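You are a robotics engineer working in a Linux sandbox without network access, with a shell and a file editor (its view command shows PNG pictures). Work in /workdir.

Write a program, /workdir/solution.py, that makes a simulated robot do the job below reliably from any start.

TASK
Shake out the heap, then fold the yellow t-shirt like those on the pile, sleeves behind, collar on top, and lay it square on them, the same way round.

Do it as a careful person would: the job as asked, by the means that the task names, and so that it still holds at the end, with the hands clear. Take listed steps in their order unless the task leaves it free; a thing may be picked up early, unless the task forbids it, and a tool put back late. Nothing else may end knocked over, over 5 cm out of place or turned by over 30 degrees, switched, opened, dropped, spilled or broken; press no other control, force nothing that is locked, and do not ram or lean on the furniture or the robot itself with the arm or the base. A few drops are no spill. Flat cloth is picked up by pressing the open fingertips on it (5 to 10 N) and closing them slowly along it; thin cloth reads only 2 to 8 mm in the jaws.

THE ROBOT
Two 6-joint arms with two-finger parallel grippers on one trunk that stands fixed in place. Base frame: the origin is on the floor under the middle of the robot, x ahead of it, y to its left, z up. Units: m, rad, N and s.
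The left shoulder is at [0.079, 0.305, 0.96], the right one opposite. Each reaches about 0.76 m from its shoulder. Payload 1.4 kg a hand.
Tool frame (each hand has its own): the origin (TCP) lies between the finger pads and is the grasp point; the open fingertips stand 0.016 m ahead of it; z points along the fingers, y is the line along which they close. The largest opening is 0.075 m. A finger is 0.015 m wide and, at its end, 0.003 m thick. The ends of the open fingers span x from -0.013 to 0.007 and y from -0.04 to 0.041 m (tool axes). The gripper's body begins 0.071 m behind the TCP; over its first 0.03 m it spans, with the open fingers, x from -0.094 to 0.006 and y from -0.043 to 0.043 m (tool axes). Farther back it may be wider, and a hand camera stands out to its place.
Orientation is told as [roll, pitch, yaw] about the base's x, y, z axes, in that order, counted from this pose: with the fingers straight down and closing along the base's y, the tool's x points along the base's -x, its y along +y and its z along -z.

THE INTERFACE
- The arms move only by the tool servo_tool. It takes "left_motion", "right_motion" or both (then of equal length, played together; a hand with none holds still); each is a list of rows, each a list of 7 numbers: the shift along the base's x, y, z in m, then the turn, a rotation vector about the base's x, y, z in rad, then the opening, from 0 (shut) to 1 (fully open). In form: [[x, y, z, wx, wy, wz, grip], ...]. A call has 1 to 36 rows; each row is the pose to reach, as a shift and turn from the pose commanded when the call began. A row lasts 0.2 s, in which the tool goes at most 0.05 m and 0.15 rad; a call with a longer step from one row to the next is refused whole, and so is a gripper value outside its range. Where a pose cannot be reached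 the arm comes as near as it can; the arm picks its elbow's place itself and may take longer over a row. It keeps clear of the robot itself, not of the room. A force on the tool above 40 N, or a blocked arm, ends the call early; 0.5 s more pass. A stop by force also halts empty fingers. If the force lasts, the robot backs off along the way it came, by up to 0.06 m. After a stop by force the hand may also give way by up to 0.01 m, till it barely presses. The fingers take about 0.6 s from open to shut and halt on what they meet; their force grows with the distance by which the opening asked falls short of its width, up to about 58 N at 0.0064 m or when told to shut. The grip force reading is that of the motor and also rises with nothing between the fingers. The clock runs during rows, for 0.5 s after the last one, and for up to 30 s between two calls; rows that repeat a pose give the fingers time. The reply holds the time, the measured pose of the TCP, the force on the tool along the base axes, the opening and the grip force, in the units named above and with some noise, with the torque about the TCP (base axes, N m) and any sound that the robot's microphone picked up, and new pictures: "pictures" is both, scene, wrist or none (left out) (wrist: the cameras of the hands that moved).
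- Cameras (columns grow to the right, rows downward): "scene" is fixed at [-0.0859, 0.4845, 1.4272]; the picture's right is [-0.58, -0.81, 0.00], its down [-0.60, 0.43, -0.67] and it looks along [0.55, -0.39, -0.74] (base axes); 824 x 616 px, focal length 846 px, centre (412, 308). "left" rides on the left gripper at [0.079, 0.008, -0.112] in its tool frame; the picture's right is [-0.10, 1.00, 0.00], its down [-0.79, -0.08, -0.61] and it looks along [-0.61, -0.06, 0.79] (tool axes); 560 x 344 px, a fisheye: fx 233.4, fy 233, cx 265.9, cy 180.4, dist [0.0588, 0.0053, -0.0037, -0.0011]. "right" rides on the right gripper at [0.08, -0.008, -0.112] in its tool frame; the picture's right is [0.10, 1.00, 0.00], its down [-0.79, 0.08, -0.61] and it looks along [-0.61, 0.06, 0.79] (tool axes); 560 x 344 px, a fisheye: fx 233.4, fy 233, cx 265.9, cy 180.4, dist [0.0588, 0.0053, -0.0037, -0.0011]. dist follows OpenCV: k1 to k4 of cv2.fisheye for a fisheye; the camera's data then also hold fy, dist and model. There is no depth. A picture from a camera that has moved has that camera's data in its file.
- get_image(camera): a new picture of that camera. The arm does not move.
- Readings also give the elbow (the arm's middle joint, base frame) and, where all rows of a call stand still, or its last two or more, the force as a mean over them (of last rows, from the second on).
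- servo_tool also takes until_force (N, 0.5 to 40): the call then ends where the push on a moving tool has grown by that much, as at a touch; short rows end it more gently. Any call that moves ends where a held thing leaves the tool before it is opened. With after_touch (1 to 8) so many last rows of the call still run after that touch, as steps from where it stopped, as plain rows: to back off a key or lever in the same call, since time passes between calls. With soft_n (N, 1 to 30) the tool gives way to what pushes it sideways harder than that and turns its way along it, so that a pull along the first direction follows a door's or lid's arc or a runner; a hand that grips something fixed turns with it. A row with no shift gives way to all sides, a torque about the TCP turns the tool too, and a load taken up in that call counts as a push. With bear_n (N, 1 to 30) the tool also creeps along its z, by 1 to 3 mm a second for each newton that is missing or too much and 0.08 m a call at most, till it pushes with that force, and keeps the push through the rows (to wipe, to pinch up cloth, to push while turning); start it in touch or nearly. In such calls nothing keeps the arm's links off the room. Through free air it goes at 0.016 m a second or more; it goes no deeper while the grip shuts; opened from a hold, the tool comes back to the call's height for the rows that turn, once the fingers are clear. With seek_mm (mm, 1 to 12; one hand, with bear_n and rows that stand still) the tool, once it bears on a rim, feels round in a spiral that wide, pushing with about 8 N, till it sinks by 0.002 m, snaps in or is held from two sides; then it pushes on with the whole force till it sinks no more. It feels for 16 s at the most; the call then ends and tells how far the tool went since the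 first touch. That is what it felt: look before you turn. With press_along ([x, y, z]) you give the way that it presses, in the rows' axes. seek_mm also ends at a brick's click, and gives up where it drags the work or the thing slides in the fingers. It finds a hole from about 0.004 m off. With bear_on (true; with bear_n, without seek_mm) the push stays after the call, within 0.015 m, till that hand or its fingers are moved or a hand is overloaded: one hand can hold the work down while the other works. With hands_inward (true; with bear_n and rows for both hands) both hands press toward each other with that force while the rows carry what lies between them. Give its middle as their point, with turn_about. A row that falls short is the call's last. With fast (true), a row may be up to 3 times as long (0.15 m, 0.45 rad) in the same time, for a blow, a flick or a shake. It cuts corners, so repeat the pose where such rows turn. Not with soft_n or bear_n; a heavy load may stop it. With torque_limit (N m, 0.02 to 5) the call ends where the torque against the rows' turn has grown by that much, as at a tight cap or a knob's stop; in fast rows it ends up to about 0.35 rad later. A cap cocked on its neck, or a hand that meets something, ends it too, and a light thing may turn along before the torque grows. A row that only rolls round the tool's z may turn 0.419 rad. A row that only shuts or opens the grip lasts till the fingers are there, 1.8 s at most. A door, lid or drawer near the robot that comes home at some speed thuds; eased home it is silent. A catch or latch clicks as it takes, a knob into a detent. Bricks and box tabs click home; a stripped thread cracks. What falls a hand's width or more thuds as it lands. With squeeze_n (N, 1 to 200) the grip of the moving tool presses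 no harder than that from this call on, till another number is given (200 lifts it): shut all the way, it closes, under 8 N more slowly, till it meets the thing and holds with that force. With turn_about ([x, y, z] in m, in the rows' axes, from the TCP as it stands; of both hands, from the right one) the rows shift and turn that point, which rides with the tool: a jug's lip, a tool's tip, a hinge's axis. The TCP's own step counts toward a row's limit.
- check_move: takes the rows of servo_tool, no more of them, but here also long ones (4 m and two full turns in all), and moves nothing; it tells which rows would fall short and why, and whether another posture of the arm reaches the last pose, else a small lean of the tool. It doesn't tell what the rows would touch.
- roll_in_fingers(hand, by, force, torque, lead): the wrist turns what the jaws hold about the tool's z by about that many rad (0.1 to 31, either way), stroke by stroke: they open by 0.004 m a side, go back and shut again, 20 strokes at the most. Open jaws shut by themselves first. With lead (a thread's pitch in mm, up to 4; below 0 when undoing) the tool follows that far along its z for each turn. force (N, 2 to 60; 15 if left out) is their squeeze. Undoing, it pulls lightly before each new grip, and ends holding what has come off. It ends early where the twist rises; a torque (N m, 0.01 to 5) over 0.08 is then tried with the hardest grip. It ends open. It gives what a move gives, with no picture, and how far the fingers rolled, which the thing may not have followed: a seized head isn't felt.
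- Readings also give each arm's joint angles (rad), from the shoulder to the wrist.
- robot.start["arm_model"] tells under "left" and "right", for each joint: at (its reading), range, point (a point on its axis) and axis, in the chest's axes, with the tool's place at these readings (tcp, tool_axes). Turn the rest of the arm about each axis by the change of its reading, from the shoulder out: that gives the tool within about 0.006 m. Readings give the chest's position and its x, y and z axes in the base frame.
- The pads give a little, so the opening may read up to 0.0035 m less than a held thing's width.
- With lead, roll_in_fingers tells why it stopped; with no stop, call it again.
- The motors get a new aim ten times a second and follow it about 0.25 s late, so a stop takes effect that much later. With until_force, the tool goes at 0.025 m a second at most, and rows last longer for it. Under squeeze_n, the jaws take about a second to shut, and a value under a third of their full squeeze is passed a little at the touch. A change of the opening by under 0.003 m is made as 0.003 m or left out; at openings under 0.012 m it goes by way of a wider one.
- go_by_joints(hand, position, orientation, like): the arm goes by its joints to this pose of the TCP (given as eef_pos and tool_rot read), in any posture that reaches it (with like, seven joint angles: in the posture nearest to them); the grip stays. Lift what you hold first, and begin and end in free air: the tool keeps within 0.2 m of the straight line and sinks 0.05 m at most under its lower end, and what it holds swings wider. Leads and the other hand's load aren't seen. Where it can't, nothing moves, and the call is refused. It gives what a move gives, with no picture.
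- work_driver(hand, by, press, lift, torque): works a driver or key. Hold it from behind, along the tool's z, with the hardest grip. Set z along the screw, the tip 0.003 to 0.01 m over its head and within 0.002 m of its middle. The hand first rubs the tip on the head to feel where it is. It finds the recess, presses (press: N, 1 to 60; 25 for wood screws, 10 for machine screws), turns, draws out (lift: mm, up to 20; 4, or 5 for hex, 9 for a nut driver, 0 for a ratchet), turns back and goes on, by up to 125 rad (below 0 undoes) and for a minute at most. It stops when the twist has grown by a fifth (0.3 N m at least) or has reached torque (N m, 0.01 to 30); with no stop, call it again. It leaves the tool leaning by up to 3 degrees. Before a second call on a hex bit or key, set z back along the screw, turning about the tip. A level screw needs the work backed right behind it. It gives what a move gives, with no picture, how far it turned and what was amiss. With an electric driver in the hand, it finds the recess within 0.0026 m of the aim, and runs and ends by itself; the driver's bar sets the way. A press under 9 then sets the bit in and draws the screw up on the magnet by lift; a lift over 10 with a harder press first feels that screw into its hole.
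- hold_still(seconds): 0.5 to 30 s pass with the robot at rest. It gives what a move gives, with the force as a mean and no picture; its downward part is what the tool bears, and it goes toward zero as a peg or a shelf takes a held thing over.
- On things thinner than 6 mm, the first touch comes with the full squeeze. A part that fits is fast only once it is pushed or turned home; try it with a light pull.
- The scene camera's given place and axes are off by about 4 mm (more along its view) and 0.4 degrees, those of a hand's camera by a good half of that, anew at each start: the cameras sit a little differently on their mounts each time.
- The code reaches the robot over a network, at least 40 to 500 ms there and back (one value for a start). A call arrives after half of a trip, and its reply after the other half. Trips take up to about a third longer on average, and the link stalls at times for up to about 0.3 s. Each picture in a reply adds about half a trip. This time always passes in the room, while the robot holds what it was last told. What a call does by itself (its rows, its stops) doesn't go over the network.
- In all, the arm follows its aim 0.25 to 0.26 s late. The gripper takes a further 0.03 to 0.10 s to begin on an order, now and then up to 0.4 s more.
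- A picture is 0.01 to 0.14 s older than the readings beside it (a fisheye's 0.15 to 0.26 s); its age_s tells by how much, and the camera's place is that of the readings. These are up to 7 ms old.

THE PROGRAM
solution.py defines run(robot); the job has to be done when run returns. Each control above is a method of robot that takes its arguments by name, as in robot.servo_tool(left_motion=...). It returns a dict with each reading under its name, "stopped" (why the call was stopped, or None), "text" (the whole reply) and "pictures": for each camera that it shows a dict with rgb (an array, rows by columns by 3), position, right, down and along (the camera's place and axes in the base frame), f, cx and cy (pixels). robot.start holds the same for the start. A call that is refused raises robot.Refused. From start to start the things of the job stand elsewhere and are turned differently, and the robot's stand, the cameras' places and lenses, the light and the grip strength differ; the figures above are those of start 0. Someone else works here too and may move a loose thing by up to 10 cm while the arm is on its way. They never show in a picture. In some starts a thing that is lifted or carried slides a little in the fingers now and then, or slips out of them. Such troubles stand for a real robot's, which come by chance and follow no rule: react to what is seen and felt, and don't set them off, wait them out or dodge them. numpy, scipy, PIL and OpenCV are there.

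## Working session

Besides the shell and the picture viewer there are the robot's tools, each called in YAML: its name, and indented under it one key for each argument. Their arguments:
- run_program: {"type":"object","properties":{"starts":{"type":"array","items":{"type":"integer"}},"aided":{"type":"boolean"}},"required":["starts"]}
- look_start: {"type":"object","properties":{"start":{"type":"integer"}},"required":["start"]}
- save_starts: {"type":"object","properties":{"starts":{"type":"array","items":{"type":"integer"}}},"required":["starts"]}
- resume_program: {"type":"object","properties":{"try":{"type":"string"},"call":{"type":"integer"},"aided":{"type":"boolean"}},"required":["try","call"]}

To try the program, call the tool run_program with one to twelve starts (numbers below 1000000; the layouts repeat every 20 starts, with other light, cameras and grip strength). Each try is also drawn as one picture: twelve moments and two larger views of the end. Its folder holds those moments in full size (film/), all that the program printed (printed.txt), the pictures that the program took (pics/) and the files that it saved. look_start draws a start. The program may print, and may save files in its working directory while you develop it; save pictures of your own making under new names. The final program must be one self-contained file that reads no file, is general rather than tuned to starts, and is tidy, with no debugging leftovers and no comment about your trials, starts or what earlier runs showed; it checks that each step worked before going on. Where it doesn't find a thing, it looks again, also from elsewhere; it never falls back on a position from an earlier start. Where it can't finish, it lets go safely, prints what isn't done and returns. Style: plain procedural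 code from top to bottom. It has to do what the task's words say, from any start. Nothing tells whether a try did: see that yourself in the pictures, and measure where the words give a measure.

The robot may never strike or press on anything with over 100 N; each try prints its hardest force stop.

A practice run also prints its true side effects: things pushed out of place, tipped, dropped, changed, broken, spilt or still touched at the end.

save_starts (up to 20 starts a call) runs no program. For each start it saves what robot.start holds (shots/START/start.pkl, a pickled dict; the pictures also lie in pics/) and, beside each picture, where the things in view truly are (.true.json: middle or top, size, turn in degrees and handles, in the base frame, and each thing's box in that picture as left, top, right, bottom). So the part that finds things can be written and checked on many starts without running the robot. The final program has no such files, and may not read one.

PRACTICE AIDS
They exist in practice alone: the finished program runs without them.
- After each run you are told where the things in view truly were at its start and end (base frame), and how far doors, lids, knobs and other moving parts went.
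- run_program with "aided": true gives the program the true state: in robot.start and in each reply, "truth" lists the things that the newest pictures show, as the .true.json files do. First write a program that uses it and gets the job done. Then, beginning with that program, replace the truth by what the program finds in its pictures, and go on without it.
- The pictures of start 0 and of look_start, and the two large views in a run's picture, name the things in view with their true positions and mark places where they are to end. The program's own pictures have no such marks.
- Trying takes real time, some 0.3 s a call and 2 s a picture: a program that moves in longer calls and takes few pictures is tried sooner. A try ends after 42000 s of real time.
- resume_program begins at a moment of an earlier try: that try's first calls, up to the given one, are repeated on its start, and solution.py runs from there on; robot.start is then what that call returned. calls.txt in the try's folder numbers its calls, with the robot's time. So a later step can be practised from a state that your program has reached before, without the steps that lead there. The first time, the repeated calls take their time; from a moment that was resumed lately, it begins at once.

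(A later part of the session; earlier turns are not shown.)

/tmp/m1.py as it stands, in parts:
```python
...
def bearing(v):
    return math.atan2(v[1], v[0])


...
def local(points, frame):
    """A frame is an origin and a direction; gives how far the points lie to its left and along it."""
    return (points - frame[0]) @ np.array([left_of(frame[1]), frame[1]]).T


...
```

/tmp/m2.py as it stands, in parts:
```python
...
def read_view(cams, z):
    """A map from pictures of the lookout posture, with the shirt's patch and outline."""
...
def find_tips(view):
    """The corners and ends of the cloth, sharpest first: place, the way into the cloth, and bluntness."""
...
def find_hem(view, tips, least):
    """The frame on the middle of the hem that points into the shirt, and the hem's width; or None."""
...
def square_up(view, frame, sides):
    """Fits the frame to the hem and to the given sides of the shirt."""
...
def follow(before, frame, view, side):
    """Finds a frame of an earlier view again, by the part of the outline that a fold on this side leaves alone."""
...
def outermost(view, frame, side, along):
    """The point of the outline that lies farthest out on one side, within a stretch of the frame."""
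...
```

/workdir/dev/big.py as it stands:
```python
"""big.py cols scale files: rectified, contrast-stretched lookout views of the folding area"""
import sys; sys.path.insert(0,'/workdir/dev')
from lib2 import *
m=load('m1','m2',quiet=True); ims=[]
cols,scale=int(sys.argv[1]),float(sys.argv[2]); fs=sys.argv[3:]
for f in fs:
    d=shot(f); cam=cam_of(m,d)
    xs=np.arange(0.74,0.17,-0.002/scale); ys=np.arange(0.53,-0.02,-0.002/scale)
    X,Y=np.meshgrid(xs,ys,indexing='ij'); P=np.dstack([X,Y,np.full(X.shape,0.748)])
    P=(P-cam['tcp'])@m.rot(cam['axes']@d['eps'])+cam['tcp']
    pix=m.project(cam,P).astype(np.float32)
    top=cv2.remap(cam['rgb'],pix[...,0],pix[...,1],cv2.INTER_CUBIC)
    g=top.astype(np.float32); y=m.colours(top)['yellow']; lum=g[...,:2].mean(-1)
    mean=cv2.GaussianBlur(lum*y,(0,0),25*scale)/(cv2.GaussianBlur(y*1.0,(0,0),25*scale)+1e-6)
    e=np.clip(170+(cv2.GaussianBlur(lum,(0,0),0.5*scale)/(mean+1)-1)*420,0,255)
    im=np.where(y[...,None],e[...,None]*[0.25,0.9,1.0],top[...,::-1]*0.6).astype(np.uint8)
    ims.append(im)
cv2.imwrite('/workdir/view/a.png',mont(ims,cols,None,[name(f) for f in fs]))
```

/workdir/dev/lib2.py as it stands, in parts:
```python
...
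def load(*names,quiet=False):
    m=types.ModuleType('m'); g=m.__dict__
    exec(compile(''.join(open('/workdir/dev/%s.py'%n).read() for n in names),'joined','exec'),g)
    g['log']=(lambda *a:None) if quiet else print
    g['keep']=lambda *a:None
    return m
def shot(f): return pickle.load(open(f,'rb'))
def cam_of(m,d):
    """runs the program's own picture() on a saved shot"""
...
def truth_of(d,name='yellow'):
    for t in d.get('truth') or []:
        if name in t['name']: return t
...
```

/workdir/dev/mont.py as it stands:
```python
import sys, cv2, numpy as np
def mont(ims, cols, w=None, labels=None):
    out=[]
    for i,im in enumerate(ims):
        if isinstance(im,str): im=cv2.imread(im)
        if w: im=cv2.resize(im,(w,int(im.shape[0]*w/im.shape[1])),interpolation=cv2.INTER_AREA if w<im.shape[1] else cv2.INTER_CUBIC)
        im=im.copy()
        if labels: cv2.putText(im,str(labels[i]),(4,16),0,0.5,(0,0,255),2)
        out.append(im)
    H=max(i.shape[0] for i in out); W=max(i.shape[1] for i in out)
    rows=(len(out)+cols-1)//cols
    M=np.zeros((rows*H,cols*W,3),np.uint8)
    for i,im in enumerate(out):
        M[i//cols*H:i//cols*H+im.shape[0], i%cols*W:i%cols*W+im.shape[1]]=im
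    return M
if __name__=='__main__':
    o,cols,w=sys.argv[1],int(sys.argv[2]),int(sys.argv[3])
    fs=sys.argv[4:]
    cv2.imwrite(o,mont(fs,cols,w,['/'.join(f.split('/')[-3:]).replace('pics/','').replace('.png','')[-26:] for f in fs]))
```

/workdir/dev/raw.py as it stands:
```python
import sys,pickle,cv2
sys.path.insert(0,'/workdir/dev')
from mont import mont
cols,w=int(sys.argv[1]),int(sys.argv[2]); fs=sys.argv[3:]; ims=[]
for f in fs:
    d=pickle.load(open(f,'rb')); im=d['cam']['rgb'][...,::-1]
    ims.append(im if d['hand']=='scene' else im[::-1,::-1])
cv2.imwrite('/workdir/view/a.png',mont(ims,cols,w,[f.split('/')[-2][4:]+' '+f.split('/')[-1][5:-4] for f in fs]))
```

View /workdir/view/a.png

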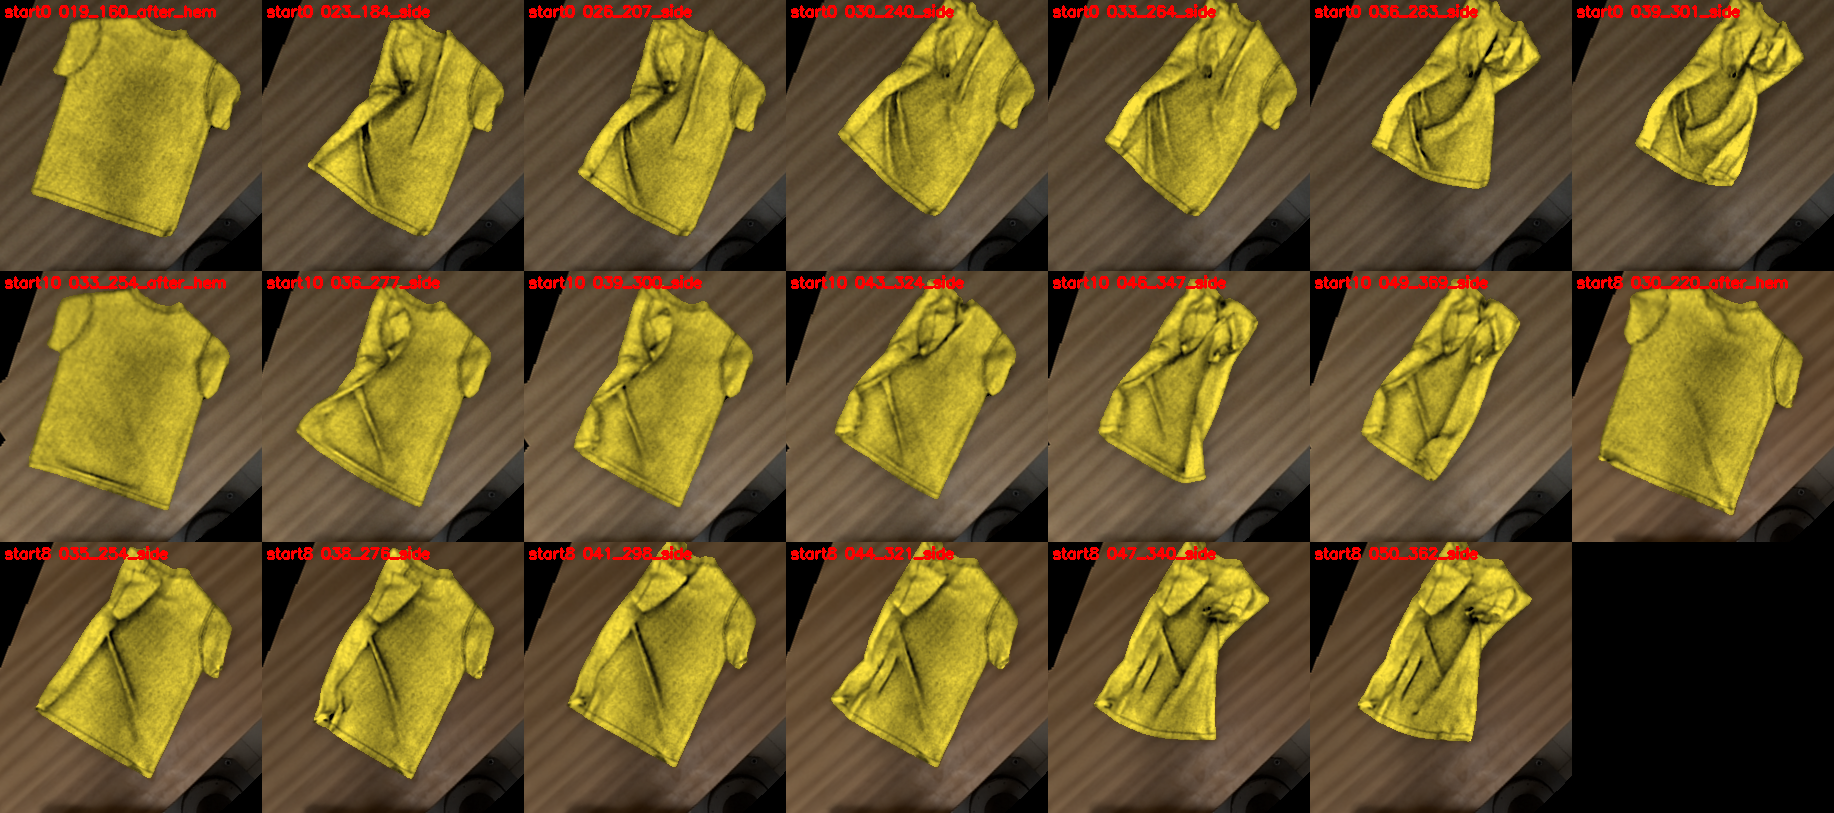

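```bash
cd /workdir; cat > dev/sides.py <<'E'
"""sides.py runs...: edges of the shirt in its frame after each fold, true neck / sleeves / corners in the same frame"""
import sys; sys.path.insert(0,'/workdir/dev')
from lib2 import *
import re
m=load('m1','m2',quiet=True)
for r in sys.argv[1:]:
    fs=sorted(glob.glob(r+'/shot_*_side.pkl'))
    if not fs: continue
    first=[f for f in sorted(glob.glob(r+'/shot_*after_hem.pkl')) if f<fs[0]][-1]
    d=shot(first); v0=m.read_view([cam_of(m,d)],0.744)
    hem=m.find_hem(v0,m.find_tips(v0),0.4); fr=m.square_up(v0,hem[0],(1,-1))
    flat=(v0,fr); side=1
    for k,f in enumerate([first]+fs):
        d=shot(f); v=m.read_view([cam_of(m,d)],0.744)
        if k:
            if k==3: flat=(pv,fr); side=-1
            fr=m.follow(*flat,v,side)
        pv=v
        t=truth_of(d)
        e=lambda s:' '.join('%4.0f'%(1000*s*m.outermost(v,fr,s,(w-0.006,w+0.006))[0]) for w in (0.025,0.1,0.2,0.25,0.3,0.35,0.38))
        tr=np.array(t['own_corners']+[t['neck']]) if t else np.zeros((5,3))
        print(r[-7:],k,'L',e(1),'| R',e(-1),'|',' '.join('(%.0f,%.0f,%.0f)'%(*(1000*m.local(p[:2],fr)),1000*(p[2]-0.74)) for p in tr),'top %.0f'%(1000*((t or {}).get('top_z',0)-0.74)),'dir %.2f'%m.bearing(fr[1]))
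E
python3 dev/sides.py runs/027_start{24,26,31,32,34,37}
```

```text
start24 0 L  142  155  157  157  176  186  161 | R  156  156  156  169  192  186  151 | (-147,5,2) (128,8,20) (129,349,30) (-166,321,1) (2,417,2) top 33 dir -0.28
start24 1 L   96  118  145  153  176  187  162 | R  156  155  156  169  191  186  156 | (-147,7,2) (49,26,12) (129,350,27) (-166,323,1) (3,419,2) top 32 dir -0.28
start24 2 L   87   87   81   83   85   89   91 | R  156  156  156  170  190  185  151 | (-151,3,2) (49,32,7) (-6,367,5) (-164,322,1) (7,416,3) top 37 dir -0.29
start24 3 L   89   88   80   83   85   89   90 | R   83  104  118  167  189  184  123 | (-29,18,11) (49,34,7) (-6,367,5) (-163,309,1) (7,416,2) top 37 dir -0.29
start24 4 L   90   87   81   85   86   90   91 | R   84   97   95   91   91   88   84 | (-29,22,14) (49,34,7) (-1,364,5) (-15,307,14) (7,416,2) top 44 dir -0.29
start26 0 L  161  162  162  169  216  199  177 | R  162  162  160  162  186  192  165 | (-168,-0,3) (145,-4,4) (201,294,1) (-161,330,1) (12,417,2) top 35 dir -0.28
start26 1 L   91  104  118  155  206  182  170 | R  161  160  160  165  187  194  173 | (-166,-0,3) (24,15,14) (195,283,1) (-163,331,1) (11,418,2) top 33 dir -0.28
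start26 2 L   85   89   95   95   98   98   97 | R  164  161  160  159  184  191  171 | (-168,3,3) (16,17,15) (-33,314,12) (-159,334,1) (16,418,2) top 35 dir -0.29
start26 3 L   81   89   97   97   99   99   97 | R   92  101  119  152  176  181  141 | (-24,21,17) (11,18,15) (-31,312,12) (-148,318,1) (16,417,2) top 34 dir -0.29
start26 4 L   83   90   97   96   98   99   98 | R   52   62   71   73   76   81   83 | (-18,25,9) (12,17,15) (-34,312,9) (-16,350,31) (17,417,2) top 38 dir -0.28
start31 0 L  163  163  164  167  213  211  198 | R  166  162  163  162  185  175  170 | (-166,-3,2) (146,5,4) (173,322,1) (-128,322,1) (-3,410,4) top 28 dir -0.32
start31 1 L   92  109  132  184  208  207  179 | R  166  163  162  161  185  173  169 | (-164,-3,2) (26,23,17) (170,305,1) (-127,323,1) (1,411,3) top 29 dir -0.34
start31 2 L   62   70   76   80   86   90   90 | R  166  163  163  162  186  175  171 | (-162,1,2) (16,42,8) (-29,324,15) (-125,327,1) (2,416,4) top 30 dir -0.34
start31 3 L   60   68   78   82   86   89   89 | R   93  100  118  168  172  175  149 | (-28,11,14) (11,40,8) (-30,320,14) (-121,311,1) (-4,413,2) top 32 dir -0.34
start31 4 L   60   70   79   83   86   89   87 | R   90   98  110   98   85   69   63 | (-27,15,14) (13,42,8) (-30,321,12) (-53,304,27) (-5,416,2) top 35 dir -0.34
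start32 0 L  165  166  166  167  202  218  205 | R  166  165  163  163  211  196  183 | (-171,9,4) (148,5,11) (183,328,1) (-178,326,1) (7,421,2) top 37 dir -0.25
start32 1 L   94  105  129  173  206  206  170 | R  167  167  163  163  211  196  183 | (-171,9,4) (26,16,16) (179,304,1) (-178,326,1) (9,420,2) top 35 dir -0.25
start32 2 L   88   86   84   85   87   89   88 | R  166  166  164  164  212  196  184 | (-171,7,4) (17,19,10) (14,358,19) (-178,324,1) (9,419,2) top 33 dir -0.25
start32 3 L   85   86   84   85   87   87   88 | R   85  102  126  190  205  190  161 | (-26,28,21) (15,19,10) (13,356,19) (-171,302,1) (6,416,2) top 33 dir -0.25
start32 4 L   86   88   86   88   87   88   88 | R   53   66   73   77   82   91   91 | (-13,36,15) (19,19,10) (16,356,16) (-6,324,32) (10,416,2) top 44 dir -0.25
start34 0 L  160  160  160  162  200  199  173 | R  160  159  161  163  203  185  173 | (-159,5,3) (152,7,13) (174,341,3) (-150,323,8) (6,420,2) top 35 dir -0.26
start34 1 L   83   95  113  159  181  180  164 | R  160  159  161  164  205  187  175 | (-159,4,3) (14,29,14) (164,322,1) (-153,323,8) (5,425,2) top 34 dir -0.28
start34 2 L   84   99  105  105  100   92   92 | R  160  159  161  163  204  186  175 | (-159,4,3) (12,33,13) (12,330,18) (-153,323,8) (4,425,2) top 33 dir -0.28
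start34 3 L   81   97  106  105  100   92   91 | R   79   93  122  171  186  182  155 | (-14,32,9) (10,34,13) (12,329,18) (-145,311,8) (2,424,2) top 33 dir -0.28
start34 4 L   84   99  108  107  101   93   92 | R   73   80   88   89   89   94   93 | (-4,39,11) (12,32,13) (10,328,15) (-31,327,15) (5,422,2) top 42 dir -0.28
start37 0 L  162  163  165  166  193  210  185 | R  162  164  161  160  207  200  189 | (-166,1,2) (145,-1,12) (174,343,1) (-177,341,1) (16,414,8) top 27 dir -0.21
start37 1 L   81   95  116  139  181  200  173 | R  162  164  161  161  208  202  191 | (-164,-3,2) (2,26,16) (168,335,1) (-178,339,1) (14,414,8) top 32 dir -0.21
start37 2 L   72   77   77   77   80   82   80 | R  163  164  161  159  206  198  191 | (-165,-1,2) (-7,32,12) (13,360,17) (-174,342,1) (15,415,2) top 33 dir -0.23
start37 3 L   70   77   79   80   82   84   82 | R  100  107  129  193  199  197  155 | (-41,13,10) (-11,35,11) (17,359,17) (-170,322,1) (16,415,2) top 32 dir -0.25
start37 4 L   69   75   79   80   82   82   80 | R   92   95   98   95   95  104  105 | (-37,22,10) (-12,35,11) (21,360,14) (-27,319,36) (16,415,2) top 40 dir -0.23
```

```bash
cd /workdir; for s in 24 26 31 32 34 37; do echo == $s; awk '/MOVE half/{f=1} /MOVE tow/{f=0} f' runs/027_start$s/log.txt | grep "PINCH\|shift\|TROUBLE\|MOVE\|eps\|HALF" | cut -c1-200; done
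```

```text
== 24
MOVE half
PINCH left (array([0.292, 0.364]), array([ 0.957, -0.29 ])) (1.2635079264153626, array([ 0.002, -0.294])) r 0.240 opening 0.044
PINCH right (array([0.235, 0.236]), array([ 0.957, -0.29 ])) (1.3953944840492103, array([0.164, 0.396])) r 0.560 opening 0.044
shift left [-0.004 -0.006] agree 0.98
shift right [0.002 0.016] agree 0.98
eps [ 0.014 -0.036  0.036]
HALF [0.182 0.241] [-0.1    0.137] [0.083 0.379]
MOVE flip
PINCH left (array([0.416, 0.318]), array([ 0.957, -0.29 ])) (1.2635079264153626, array([ 0.002, -0.294])) r 0.359 opening 0.048
PINCH right (array([0.378, 0.181]), array([ 0.957, -0.29 ])) (1.2987155847664498, array([0.222, 0.445])) r 0.575 opening 0.048
shift left [ 0.002 -0.   ] agree 0.98
shift right [0.008 0.01 ] agree 0.99
eps [ 0.014 -0.036  0.036]
== 26
MOVE half
PINCH left (array([0.286, 0.404]), array([ 0.962, -0.272])) (1.2829667220321699, array([ 0.008, -0.294])) r 0.248 opening 0.044
PINCH right (array([0.25 , 0.272]), array([ 0.962, -0.272])) (1.321554015331886, array([0.23 , 0.518])) r 0.600 opening 0.044
shift left [-0.002 -0.006] agree 0.99
shift right [-0.     0.034] agree 0.98
TROUBLE the shirt's edge is out of reach
== 31
MOVE half
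PINCH left (array([0.277, 0.377]), array([ 0.943, -0.332])) (1.219830256786136, array([-0.01 , -0.294])) r 0.230 opening 0.044
PINCH right (array([0.236, 0.248]), array([ 0.943, -0.332])) (1.351716814419984, array([0.182, 0.389])) r 0.571 opening 0.044
shift left [-0.002  0.004] agree 0.99
shift right [ 0.004 -0.004] agree 0.98
eps [-0.027  0.009  0.043]
HALF [0.194 0.252] [-0.112  0.137] [0.082 0.388]
MOVE flip
PINCH left (array([0.413, 0.332]), array([ 0.943, -0.332])) (1.2198302567861363, array([-0.01 , -0.294])) r 0.357 opening 0.048
PINCH right (array([0.366, 0.192]), array([ 0.943, -0.332])) (1.2550379151372235, array([0.241, 0.435])) r 0.578 opening 0.048
shift left [-0.002  0.002] agree 0.98
shift right [-0.    -0.012] agree 0.98
eps [-0.027  0.009  0.043]
== 32
MOVE half
PINCH left (array([0.292, 0.383]), array([ 0.97 , -0.244])) (1.311391602762034, array([ 0.017, -0.293])) r 0.246 opening 0.044
PINCH right (array([0.258, 0.251]), array([ 0.97 , -0.244])) (1.3465992611131217, array([0.2  , 0.456])) r 0.583 opening 0.044
shift left [-0.006  0.004] agree 0.99
shift right [-0.004  0.04 ] agree 0.99
TROUBLE the shirt's edge is out of reach
== 34
MOVE half
PINCH left (array([0.286, 0.4  ]), array([ 0.961, -0.275])) (1.2791118815601197, array([ 0.007, -0.294])) r 0.246 opening 0.044
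PINCH right (array([0.25 , 0.268]), array([ 0.961, -0.275])) (1.3176991748598357, array([0.232, 0.517])) r 0.596 opening 0.044
shift left [-0.004 -0.004] agree 0.98
shift right [0.004 0.014] agree 0.97
eps [ 0.004  0.024 -0.033]
HALF [0.198 0.252] [-0.092  0.135] [0.106 0.387]
MOVE flip
PINCH left (array([0.43 , 0.371]), array([ 0.961, -0.275])) (1.2791118815601195, array([ 0.007, -0.294])) r 0.379 opening 0.048
TROUBLE the shirt's edge is out of reach
== 37
MOVE half
PINCH left (array([0.283, 0.372]), array([ 0.974, -0.226])) (1.3297754856267052, array([ 0.022, -0.293])) r 0.234 opening 0.044
PINCH right (array([0.253, 0.239]), array([ 0.974, -0.226])) (1.3616620432605535, array([0.178, 0.39 ])) r 0.571 opening 0.044
shift left [ 0.008 -0.   ] agree 0.98
shift right [-0.008  0.034] agree 0.99
shift again right [-0.008  0.034] agree 0.99
eps [-0.021 -0.021  0.036]
HALF [0.196 0.248] [-0.107  0.135] [0.089 0.383]
MOVE flip
PINCH left (array([0.437, 0.348]), array([ 0.974, -0.226])) (1.3297754856267057, array([ 0.022, -0.293])) r 0.382 opening 0.048
TROUBLE the shirt's edge is out of reach
```

```bash
cd /workdir; python3 dev/raw.py 4 480 $(for s in 26 32 24 31; do ls runs/027_start$s/shot_*hover.pkl | grep -B1 right_hover | grep hover | awk -F_ '$4>235' | head -2; done)
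```

```text
(no output)
```

View /workdir/view/a.png

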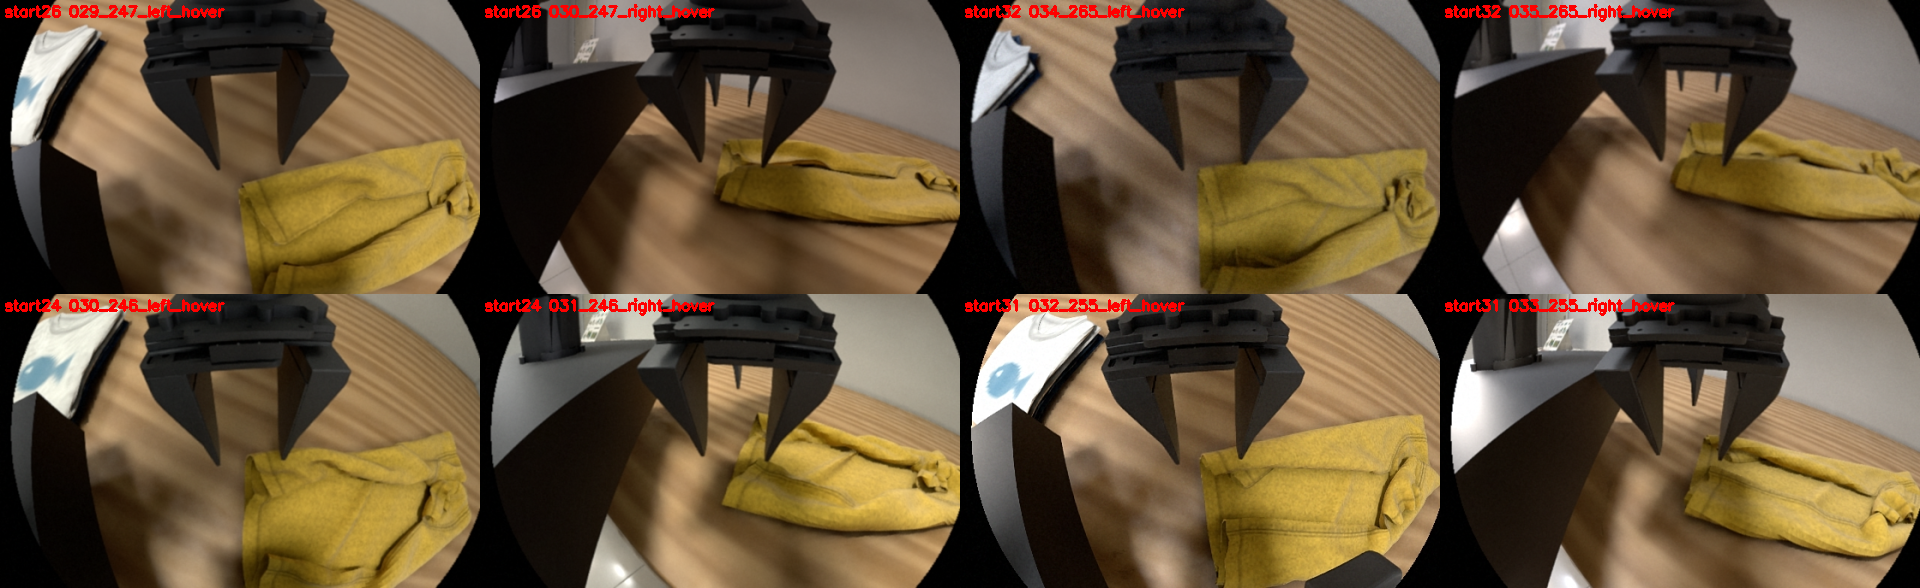

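```bash
cd /workdir; for s in 24 31 34 37; do echo == $s; awk '/MOVE half/{f=1} /MOVE tow/{f=0} f' runs/027_start$s/log.txt | grep "^  t=\|SNAP\|MOVE" | cut -c1-200; done; python3 dev/big.py 4 1.6 $(for s in 24 31; do ls runs/027_start$s/shot_*_side.pkl | tail -1; ls runs/027_start$s/shot_*_half.pkl; ls runs/027_start$s/shot_*_flipped.pkl | head -1; done) runs/026_start21/shot_*_flipped.pkl
```

```text
== 24
MOVE half
  t=246.5 (9s) left to [0.293 0.36  0.819] y1.3 [ 0.  -0.3] err [-0.003  0.003  0.001] [0.006 0.008 0.012] F [-1.0, 0.1, 2.2] open 0.044   
  t=246.5 (9s) right to [0.237 0.231 0.817] y1.4 [0.2 0.4] err [-0.     0.     0.003] [ 0.004  0.002 -0.003] F [0.3, 3.0, 1.8] open 0.0442   
  t=248.8 (29s) left to [0.289 0.354 0.755] y1.3 [ 0.  -0.3] err [ 0.001 -0.     0.003] [ 0.003  0.001 -0.01 ] F [1.1, 4.3, 12.4] open 0.044   
  t=248.8 (29s) right to [0.239 0.249 0.755] y1.3 [0.2 0.4] err [-0.    -0.001  0.01 ] [-0.005 -0.006  0.009] F [-2.9, -8.9, 17.8] open 0.044   
  t=249.7 (26s) left to [0.289 0.354 0.759] y1.3 [ 0.  -0.3] err [ 0.    -0.     0.001] [ 0.003  0.001 -0.01 ] F [2.3, 4.5, 4.4] open 0.044   
  t=249.7 (26s) right to [0.239 0.249 0.763] y1.3 [0.2 0.4] err [-0.    -0.     0.005] [-0.004 -0.006  0.009] F [1.7, 5.4, 8.9] open 0.0442   
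  t=250.5 (23s) left to [0.289 0.354 0.756] y1.3 [ 0.  -0.3] err [ 0.001 -0.     0.003] [ 0.003  0.001 -0.01 ] F [-1.3, 3.7, 12.2] open 0.044   
  t=251.4 (24s) left to [0.289 0.354 0.759] y1.3 [ 0.  -0.3] err [ 0.    -0.001  0.   ] [ 0.003  0.001 -0.01 ] F [2.2, 4.7, 0.8] open 0.044   
  t=252.2 (24s) left to [0.289 0.354 0.753] y1.3 [ 0.  -0.3] err [-0.    -0.001  0.005] [-0.     0.003 -0.008] F [-0.6, 6.0, 18.8] open 0.044   
  t=258.5 (200s) left to [0.31  0.347 0.753] y1.3 [ 0.  -0.3] err [-0.003 -0.008  0.006] [-0.038  0.003 -0.004] F [-3.4, -0.1, 9.4] open 0.0015   
  t=258.5 (200s) right to [0.26  0.243 0.763] y1.3 [0.2 0.4] err [0.    0.006 0.005] [ 0.027 -0.012  0.001] F [-2.4, -5.8, 6.3] open 0.004   
  t=261.8 (221s) left to [0.565 0.259 0.781] y1.3 [ 0.  -0.2] err [-0.001 -0.003  0.003] [-0.009 -0.006 -0.007] F [-0.2, 0.0, 2.2] open 0.0015   
  t=261.8 (221s) right to [0.52  0.165 0.785] y1.3 [0.2 0.9] err [-0.    -0.001 -0.   ] [-0.005 -0.004 -0.005] F [-10.3, -7.7, 3.2] open 0.004   
  t=264.1 (74s) left to [0.573 0.261 0.897] y1.3 [ 0.2 -0.2] err [ 0.002  0.002 -0.006] [ 0.012  0.002 -0.   ] F [-3.1, -1.3, -3.3] open 0.0345   
  t=264.1 (74s) right to [0.52  0.117 0.899] y1.3 [0.2 0.9] err [-0.001  0.    -0.007] [-0.004  0.004  0.003] F [4.0, 3.4, -3.0] open 0.035   
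  t=267.1 (11s) left to [0.407 0.204 1.251] y1.7 [ 0.8 -0.2] err [0.    0.    0.004] [-0.009 -0.009 -0.002] F [3.0, 1.0, 1.8] open 0.007   
  t=267.1 (11s) right to [ 0.38 -0.23  0.98] y0.3 [0. 0.] err [ 0.004 -0.002  0.004] [ 0.006 -0.009  0.012] F [4.4, 2.1, 1.0] open 0.008   
SNAP 32 half left [[0.55, 0.187, 0.773], [0.56, 0.253, 0.754], [0.569, 0.197, 0.745], [0.509, 0.201, 0.752]] [0.622, 0.191, 0.742] 0.29 0.792
MOVE flip
  t=270.8 (7s) left to [0.419 0.313 0.819] y1.3 [ 0.  -0.3] err [-0.001  0.     0.001] [0.015 0.007 0.004] F [-3.1, -0.5, 1.6] open 0.0478   
  t=270.8 (7s) right to [0.381 0.177 0.817] y1.3 [0.2 0.4] err [-0.005  0.001  0.005] [-0.004  0.004 -0.014] F [2.4, 5.3, 0.7] open 0.048   
  t=273.0 (36s) left to [0.421 0.313 0.755] y1.3 [ 0.  -0.3] err [ 0.001 -0.002  0.003] [-0.023 -0.011 -0.   ] F [-3.0, -0.6, 7.0] open 0.0478   
  t=273.0 (36s) right to [0.389 0.187 0.755] y1.3 [0.2 0.4] err [0.006 0.006 0.011] [ 0.024 -0.028 -0.001] F [-5.9, -6.6, 12.5] open 0.048   
  t=273.9 (31s) right to [0.389 0.187 0.758] y1.3 [0.2 0.4] err [0.007 0.006 0.008] [ 0.026 -0.03   0.   ] F [-0.6, -0.8, 9.0] open 0.048   
  t=280.1 (251s) left to [0.444 0.306 0.755] y1.3 [ 0.  -0.3] err [-0.003 -0.005  0.006] [-0.047  0.008 -0.004] F [-3.2, 0.7, 8.6] open 0.0083   
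  t=280.1 (251s) right to [0.412 0.18  0.758] y1.3 [0.2 0.4] err [0.005 0.01  0.009] [ 0.047 -0.019  0.009] F [1.1, 3.9, 10.5] open 0.0077   
  t=283.2 (113s) left to [0.25  0.299 0.985] y1.5 [ 0.  -0.3] err [ 0.003 -0.002 -0.005] [-0.007 -0.009 -0.002] F [3.7, 0.9, 1.1] open 0.0075   
  t=283.2 (113s) right to [0.25  0.181 0.985] y1.5 [0.1 0.5] err [ 0.001  0.002 -0.003] [ 0.008 -0.001  0.004] F [-4.0, -11.1, -6.1] open 0.0075   
  t=286.4 (96s) left to [0.51  0.299 0.772] y1.5 [-0.2 -0.3] err [-0.003  0.001  0.007] [-0.008 -0.002 -0.002] F [-11.7, -1.1, 2.6] open 0.0075   
  t=286.4 (96s) right to [0.51  0.181 0.772] y1.5 [0.2 0.9] err [0.001 0.    0.004] [ 0.007 -0.003  0.001] F [-8.6, -5.8, 4.1] open 0.0075   
  t=289.1 (98s) left to [0.555 0.311 0.901] y1.5 [ 0.1 -0.3] err [ 0.     0.001 -0.007] [ 0.014  0.002 -0.002] F [10.2, 2.4, -0.9] open 0.0305   
  t=289.1 (98s) right to [0.536 0.139 0.895] y1.5 [0.4 0.9] err [ 0.    -0.003 -0.008] [-0.012  0.005 -0.009] F [-0.4, -0.4, -2.9] open 0.0295   
  t=293.6 (10s) left to [0.11  0.656 1.251] y-2.9 [0.1 0.8] err [0.    0.001 0.004] [ 0.001 -0.004 -0.006] F [0.2, 1.9, 4.6] open 0.0067   
  t=293.6 (10s) right to [ 0.38 -0.23  0.98] y0.3 [0. 0.] err [-0.001  0.002  0.002] [ 0.009 -0.005  0.012] F [5.4, 1.0, 1.3] open 0.0073   
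SNAP 35 pile left [[0.439, 0.192, 0.752], [0.419, 0.285, 0.754], [0.362, 0.226, 0.763], [0.427, 0.221, 0.748]] [0.325, 0.214, 0.742] 0.27 0.794
  t=297.1 (7s) left to [0.073 0.553 0.862] y2.8 [0. 0.] err [-0.    -0.    -0.002] [ 0.002 -0.005  0.015] F [2.1, 1.4, 1.9] open 0.0067   
SNAP 36 pileclose left [[0.439, 0.192, 0.752], [0.419, 0.285, 0.754], [0.362, 0.226, 0.763], [0.427, 0.221, 0.748]] [0.325, 0.214, 0.742] 0.27 0.794
  t=301.8 (11s) left to [0.407 0.204 1.251] y1.7 [ 0.8 -0.2] err [ 0.001 -0.003  0.003] [ 0.006 -0.001 -0.004] F [-2.8, -0.6, -5.1] open 0.0067   
  t=301.8 (11s) right to [ 0.38 -0.23  0.98] y0.3 [0. 0.] err [-0.001  0.     0.001] [0.003 0.001 0.002] F [0.0, 0.8, 1.3] open 0.0073   
SNAP 37 flipped left [[0.439, 0.192, 0.752], [0.419, 0.285, 0.754], [0.362, 0.226, 0.763], [0.427, 0.221, 0.748]] [0.325, 0.214, 0.742] 0.27 0.794
== 31
MOVE half
  t=255.2 (7s) left to [0.278 0.373 0.819] y1.2 [-0.  -0.3] err [-0.002 -0.002  0.   ] [0.002 0.006 0.005] F [0.5, -0.4, 2.3] open 0.0439   
  t=255.2 (7s) right to [0.237 0.243 0.817] y1.4 [0.2 0.4] err [ 0.001 -0.001  0.002] [0.013 0.002 0.001] F [-2.0, -8.5, 1.2] open 0.0439   
  t=257.3 (25s) left to [0.276 0.377 0.755] y1.2 [-0.  -0.3] err [ 0.001 -0.003  0.004] [-0.024 -0.006  0.003] F [-1.3, 2.2, 9.8] open 0.0439   
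  t=257.3 (25s) right to [0.241 0.239 0.754] y1.4 [0.2 0.4] err [-0.001  0.     0.005] [-0.005 -0.003 -0.   ] F [-3.8, -9.4, 8.2] open 0.0439   
  t=263.5 (195s) left to [0.297 0.369 0.755] y1.2 [-0.  -0.3] err [-0.004 -0.004  0.005] [-0.042  0.008 -0.001] F [-2.2, -0.2, 7.2] open 0.0031   
  t=263.5 (195s) right to [0.262 0.233 0.754] y1.4 [0.2 0.4] err [-0.001  0.005  0.005] [ 0.016 -0.006 -0.006] F [-3.7, -6.0, 4.6] open 0.0027   
  t=266.8 (111s) left to [0.548 0.271 0.782] y1.2 [ 0. -0.] err [-0.002  0.001  0.001] [-0.013 -0.004 -0.006] F [-11.2, -1.1, -0.2] open 0.0027   
  t=266.8 (111s) right to [0.517 0.143 0.777] y1.3 [0.2 0.8] err [-0.001 -0.003 -0.   ] [-0.014  0.006 -0.008] F [-10.9, -6.2, 2.9] open 0.0027   
  t=269.0 (61s) left to [0.555 0.27  0.89 ] y1.2 [ 0.1 -0.1] err [ 0.003  0.002 -0.003] [0.005 0.    0.003] F [-6.7, 0.0, -1.6] open 0.0347   
  t=269.0 (61s) right to [0.517 0.098 0.893] y1.3 [0.2 0.8] err [ 0.003  0.003 -0.004] [ 0.003 -0.008 -0.007] F [-6.8, -4.4, -2.7] open 0.0347   
  t=272.0 (7s) left to [0.407 0.204 1.251] y1.7 [ 0.8 -0.2] err [ 0.    -0.     0.005] [ 0.005  0.    -0.004] F [2.8, 0.8, 3.7] open 0.0075   
  t=272.0 (7s) right to [ 0.38 -0.23  0.98] y0.3 [0. 0.] err [-0.002 -0.001  0.002] [ 0.011 -0.004  0.014] F [4.8, 0.8, 1.5] open 0.0075   
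SNAP 34 half left [[0.536, 0.205, 0.764], [0.499, 0.244, 0.758], [0.513, 0.204, 0.752], [0.491, 0.187, 0.76]] [0.612, 0.197, 0.742] 0.28 0.788
MOVE flip
  t=275.5 (8s) left to [0.416 0.327 0.819] y1.2 [-0.  -0.3] err [-0.001 -0.001 -0.002] [0.011 0.003 0.012] F [-1.0, -0.6, 1.8] open 0.0473   
  t=275.5 (8s) right to [0.369 0.188 0.817] y1.3 [0.2 0.4] err [-0.001 -0.     0.004] [ 0.003  0.001 -0.013] F [-0.9, -0.9, 1.8] open 0.0473   
  t=277.6 (41s) left to [0.414 0.329 0.755] y1.2 [-0.  -0.3] err [ 0.001 -0.004  0.006] [-0.037 -0.001 -0.003] F [-4.3, -0.5, 8.9] open 0.0473   
  t=277.6 (41s) right to [0.369 0.176 0.754] y1.3 [0.2 0.4] err [0.002 0.003 0.005] [ 0.01  -0.004  0.006] F [-4.4, -6.5, 7.4] open 0.0473   
  t=283.8 (279s) left to [0.437 0.321 0.755] y1.2 [-0.  -0.3] err [-0.005 -0.007  0.008] [-0.055  0.019 -0.007] F [-4.2, 1.3, 10.0] open 0.0078   
  t=283.8 (279s) right to [0.392 0.168 0.754] y1.3 [0.2 0.4] err [0.003 0.01  0.006] [ 0.033 -0.012  0.005] F [1.9, 3.2, 8.1] open 0.0078   
  t=286.8 (98s) left to [0.25  0.312 0.985] y1.5 [ 0.  -0.3] err [ 0.002  0.001 -0.002] [-0.008 -0.003 -0.008] F [2.9, 2.1, 1.4] open 0.0071   
  t=286.8 (98s) right to [0.25  0.168 0.985] y1.5 [0.  0.5] err [0.004 0.001 0.   ] [-0.001 -0.004  0.006] F [0.2, 1.9, 0.0] open 0.0071   
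  t=290.0 (99s) left to [0.51  0.312 0.772] y1.5 [-0.2 -0.2] err [-0.001 -0.002  0.004] [-0.01  -0.005 -0.004] F [-6.2, -1.0, 3.0] open 0.0071   
  t=290.0 (99s) right to [0.51  0.168 0.772] y1.5 [0.2 0.9] err [-0.005 -0.003  0.   ] [-0.01   0.014 -0.001] F [-11.8, -8.8, 3.3] open 0.0071   
  t=292.6 (55s) left to [0.556 0.318 0.896] y1.5 [ 0.1 -0.2] err [ 0.003  0.002 -0.006] [0.011 0.005 0.008] F [-5.1, -1.4, -2.7] open 0.0303   
  t=292.6 (55s) right to [0.535 0.124 0.893] y1.5 [0.3 0.8] err [ 0.003  0.    -0.005] [ 0.003 -0.009 -0.002] F [-1.8, -0.6, -4.1] open 0.0303   
  t=297.1 (11s) left to [0.11  0.656 1.251] y-2.9 [0.1 0.8] err [-0.002 -0.001  0.004] [ 0.004 -0.005 -0.005] F [0.0, -0.4, -3.9] open 0.0085   
  t=297.1 (11s) right to [ 0.38 -0.23  0.98] y0.3 [0. 0.] err [ 0.002 -0.001  0.001] [ 0.009 -0.006  0.01 ] F [4.4, 0.8, 1.4] open 0.0085   
SNAP 37 pile left [[0.392, 0.188, 0.745], [0.429, 0.267, 0.753], [0.356, 0.211, 0.757], [0.382, 0.176, 0.741]] [0.288, 0.273, 0.742] 0.32 0.779
  t=300.4 (8s) left to [0.054 0.583 0.862] y2.4 [0. 0.] err [-0.001 -0.001  0.   ] [0.004 0.001 0.006] F [0.4, 0.1, 1.8] open 0.0085   
SNAP 38 pileclose left [[0.392, 0.188, 0.745], [0.429, 0.267, 0.753], [0.356, 0.211, 0.757], [0.382, 0.176, 0.741]] [0.288, 0.273, 0.742] 0.32 0.779
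  t=305.1 (11s) left to [0.407 0.204 1.251] y1.7 [ 0.8 -0.2] err [ 0.     0.002 -0.002] [ 0.002 -0.005 -0.005] F [-1.4, -0.4, -3.7] open 0.0085   
  t=305.1 (11s) right to [ 0.38 -0.23  0.98] y0.3 [0. 0.] err [-0.003  0.001 -0.   ] [ 0.001  0.003 -0.005] F [6.6, 1.3, 2.0] open 0.0085   
SNAP 39 flipped left [[0.392, 0.188, 0.745], [0.429, 0.267, 0.753], [0.356, 0.211, 0.757], [0.382, 0.176, 0.741]] [0.288, 0.273, 0.742] 0.32 0.779
== 34
MOVE half
  t=388.5 (6s) left to [0.287 0.395 0.819] y1.3 [ 0.  -0.3] err [-0.003  0.001  0.002] [ 0.007 -0.001  0.003] F [0.5, -0.1, 2.2] open 0.044   
  t=388.5 (6s) right to [0.252 0.264 0.817] y1.3 [0.2 0.5] err [-0.001  0.001  0.   ] [0.001 0.004 0.003] F [2.3, 9.0, 0.7] open 0.044   
  t=390.9 (15s) left to [0.283 0.391 0.755] y1.3 [ 0.  -0.3] err [ 0.    -0.     0.002] [-0.004  0.004 -0.002] F [-1.1, 3.3, 13.5] open 0.044   
  t=390.9 (15s) right to [0.256 0.273 0.755] y1.5 [0.1 0.6] err [ 0.002 -0.001  0.009] [ 0.001 -0.003 -0.004] F [-3.7, -11.4, 13.4] open 0.044   
  t=391.7 (11s) left to [0.283 0.391 0.76 ] y1.3 [ 0.  -0.3] err [ 0.001 -0.    -0.001] [-0.005  0.006 -0.002] F [-1.0, 5.2, 3.3] open 0.044   
  t=391.7 (11s) right to [0.256 0.273 0.759] y1.5 [0.1 0.6] err [ 0.002 -0.001  0.006] [ 0.001 -0.003 -0.002] F [-0.7, -4.0, 8.5] open 0.044   
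  t=392.5 (10s) left to [0.283 0.391 0.756] y1.3 [ 0.  -0.3] err [ 0.001 -0.     0.002] [-0.003  0.004 -0.002] F [-2.0, 4.0, 13.7] open 0.044   
  t=393.3 (10s) left to [0.283 0.391 0.76 ] y1.3 [ 0.  -0.3] err [ 0.    -0.001 -0.002] [-0.005  0.006 -0.004] F [2.5, 3.3, -0.9] open 0.044   
  t=394.2 (10s) left to [0.283 0.391 0.754] y1.3 [ 0.  -0.3] err [ 0.001 -0.001  0.003] [-0.008  0.005 -0.002] F [0.4, 3.3, 15.5] open 0.044   
  t=400.4 (106s) left to [0.304 0.385 0.754] y1.3 [ 0.  -0.3] err [-0.003 -0.007  0.003] [-0.035  0.014 -0.003] F [-3.0, 0.4, 6.5] open 0.0037   
  t=400.4 (106s) right to [0.278 0.271 0.759] y1.5 [0.1 0.6] err [0.002 0.005 0.006] [ 0.025 -0.007 -0.002] F [-3.5, -6.1, 4.2] open 0.004   
  t=403.6 (51s) left to [0.56  0.302 0.78 ] y1.3 [ 0.  -0.2] err [ 0.001 -0.003 -0.001] [-0.007 -0.    -0.004] F [-12.0, -2.6, 1.7] open 0.0037   
  t=403.6 (51s) right to [0.535 0.199 0.783] y1.5 [0.5 0.8] err [ 0.001 -0.001 -0.   ] [ 0.004  0.    -0.007] F [-10.7, -9.8, 3.5] open 0.004   
  t=405.9 (34s) left to [0.57  0.305 0.893] y1.3 [ 0.2 -0.2] err [ 0.002  0.003 -0.004] [0.007 0.002 0.002] F [-3.2, -1.0, -1.1] open 0.0347   
  t=405.9 (34s) right to [0.52  0.155 0.896] y1.5 [0.5 0.8] err [ 0.     0.    -0.003] [ 0.001 -0.006  0.005] F [-4.4, -3.0, -1.6] open 0.035   
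  t=409.1 (6s) left to [0.407 0.204 1.251] y1.7 [ 0.8 -0.2] err [ 0.001 -0.001  0.002] [-0.002 -0.004 -0.003] F [-1.3, -0.3, -4.9] open 0.0071   
  t=409.1 (6s) right to [ 0.38 -0.23  0.98] y0.3 [0. 0.] err [-0.    -0.     0.001] [ 0.008 -0.002  0.009] F [4.6, 2.1, 0.8] open 0.0081   
SNAP 50 half left [[0.561, 0.242, 0.772], [0.554, 0.264, 0.753], [0.546, 0.259, 0.754], [0.531, 0.215, 0.751]] [0.637, 0.229, 0.742] 0.31 0.788
MOVE flip
== 37
MOVE half
  t=327.5 (9s) left to [0.285 0.367 0.819] y1.3 [ 0.  -0.3] err [ 0.003 -0.    -0.002] [0.006 0.006 0.008] F [0.0, -0.5, 1.1] open 0.044   
  t=327.5 (9s) right to [0.255 0.236 0.817] y1.4 [0.2 0.4] err [0.001 0.    0.003] [ 0.011 -0.004 -0.006] F [1.5, 0.3, 1.6] open 0.044   
  t=329.7 (3s) right to [0.247 0.269 0.817] y1.4 [0.2 0.5] err [ 0.001 -0.    -0.001] [-0.011 -0.008  0.004] F [-2.2, -7.4, 0.2] open 0.044   
  t=331.8 (27s) left to [0.293 0.367 0.755] y1.3 [ 0.  -0.3] err [-0.    -0.001  0.005] [-0.014  0.001  0.   ] F [0.7, 4.7, 19.9] open 0.044   
  t=331.8 (27s) right to [0.247 0.269 0.755] y1.4 [0.2 0.5] err [-0.001  0.     0.014] [ 0.004 -0.002 -0.004] F [-0.2, -1.6, 19.9] open 0.044   
  t=332.8 (24s) left to [0.293 0.367 0.763] y1.3 [ 0.  -0.3] err [-0.001 -0.002  0.001] [-0.015 -0.002 -0.004] F [1.6, 2.8, -3.1] open 0.044   
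  t=332.8 (24s) right to [0.247 0.269 0.763] y1.4 [0.2 0.5] err [-0.001  0.001  0.009] [ 0.008 -0.002 -0.003] F [0.2, 1.0, 10.3] open 0.044   
  t=333.8 (26s) left to [0.293 0.367 0.757] y1.3 [ 0.  -0.3] err [-0.    -0.002  0.004] [-0.018 -0.005  0.001] F [-0.9, 0.7, 14.7] open 0.044   
  t=334.7 (25s) left to [0.293 0.367 0.763] y1.3 [ 0.  -0.3] err [-0.001 -0.002  0.001] [-0.016 -0.005  0.001] F [0.8, 1.1, -2.2] open 0.044   
  t=334.7 (25s) right to [0.247 0.269 0.766] y1.4 [0.2 0.5] err [-0.002  0.001  0.006] [ 0.008 -0.002 -0.003] F [-2.8, -8.9, 8.0] open 0.0443   
  t=335.6 (28s) left to [0.293 0.367 0.757] y1.3 [ 0.  -0.3] err [-0.001 -0.002  0.005] [-0.017 -0.009 -0.001] F [0.9, 1.9, 11.5] open 0.044   
  t=342.0 (211s) left to [0.314 0.362 0.757] y1.3 [ 0.  -0.3] err [-0.006 -0.006  0.006] [-0.04   0.006 -0.001] F [-2.5, -1.5, 7.2] open 0.0031   
  t=342.0 (211s) right to [0.268 0.264 0.766] y1.4 [0.2 0.5] err [-0.002  0.007  0.008] [ 0.033 -0.001 -0.005] F [-2.1, -3.2, 5.3] open 0.0037   
  t=345.5 (79s) left to [0.571 0.292 0.785] y1.3 [ 0.  -0.2] err [-0.002 -0.003  0.003] [-0.004 -0.002 -0.009] F [-13.3, -1.3, 1.3] open 0.0031   
  t=345.5 (79s) right to [0.527 0.205 0.79 ] y1.4 [0.3 1. ] err [-0.003  0.001  0.002] [ 0.001  0.006 -0.006] F [5.6, 4.9, -1.0] open 0.0037   
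  t=347.8 (45s) left to [0.578 0.292 0.899] y1.3 [ 0.2 -0.2] err [ 0.003  0.002 -0.006] [0.005 0.    0.001] F [-1.2, -0.8, -2.7] open 0.035   
  t=347.8 (45s) right to [0.518 0.156 0.903] y1.4 [0.3 1. ] err [ 0.003 -0.    -0.003] [0.    0.001 0.002] F [4.3, 4.9, -3.2] open 0.0347   
  t=351.2 (7s) left to [0.407 0.204 1.251] y1.7 [ 0.8 -0.2] err [-0.    -0.     0.005] [-0.    -0.003 -0.006] F [0.0, 1.0, -3.0] open 0.0081   
  t=351.2 (7s) right to [ 0.38 -0.23  0.98] y0.3 [0. 0.] err [-0.002 -0.    -0.   ] [ 0.01  -0.002  0.005] F [5.7, 1.7, 1.8] open 0.0071   
SNAP 43 half left [[0.546, 0.216, 0.77], [0.557, 0.251, 0.759], [0.582, 0.263, 0.752], [0.533, 0.226, 0.765]] [0.636, 0.245, 0.742] 0.29 0.799
MOVE flip
```

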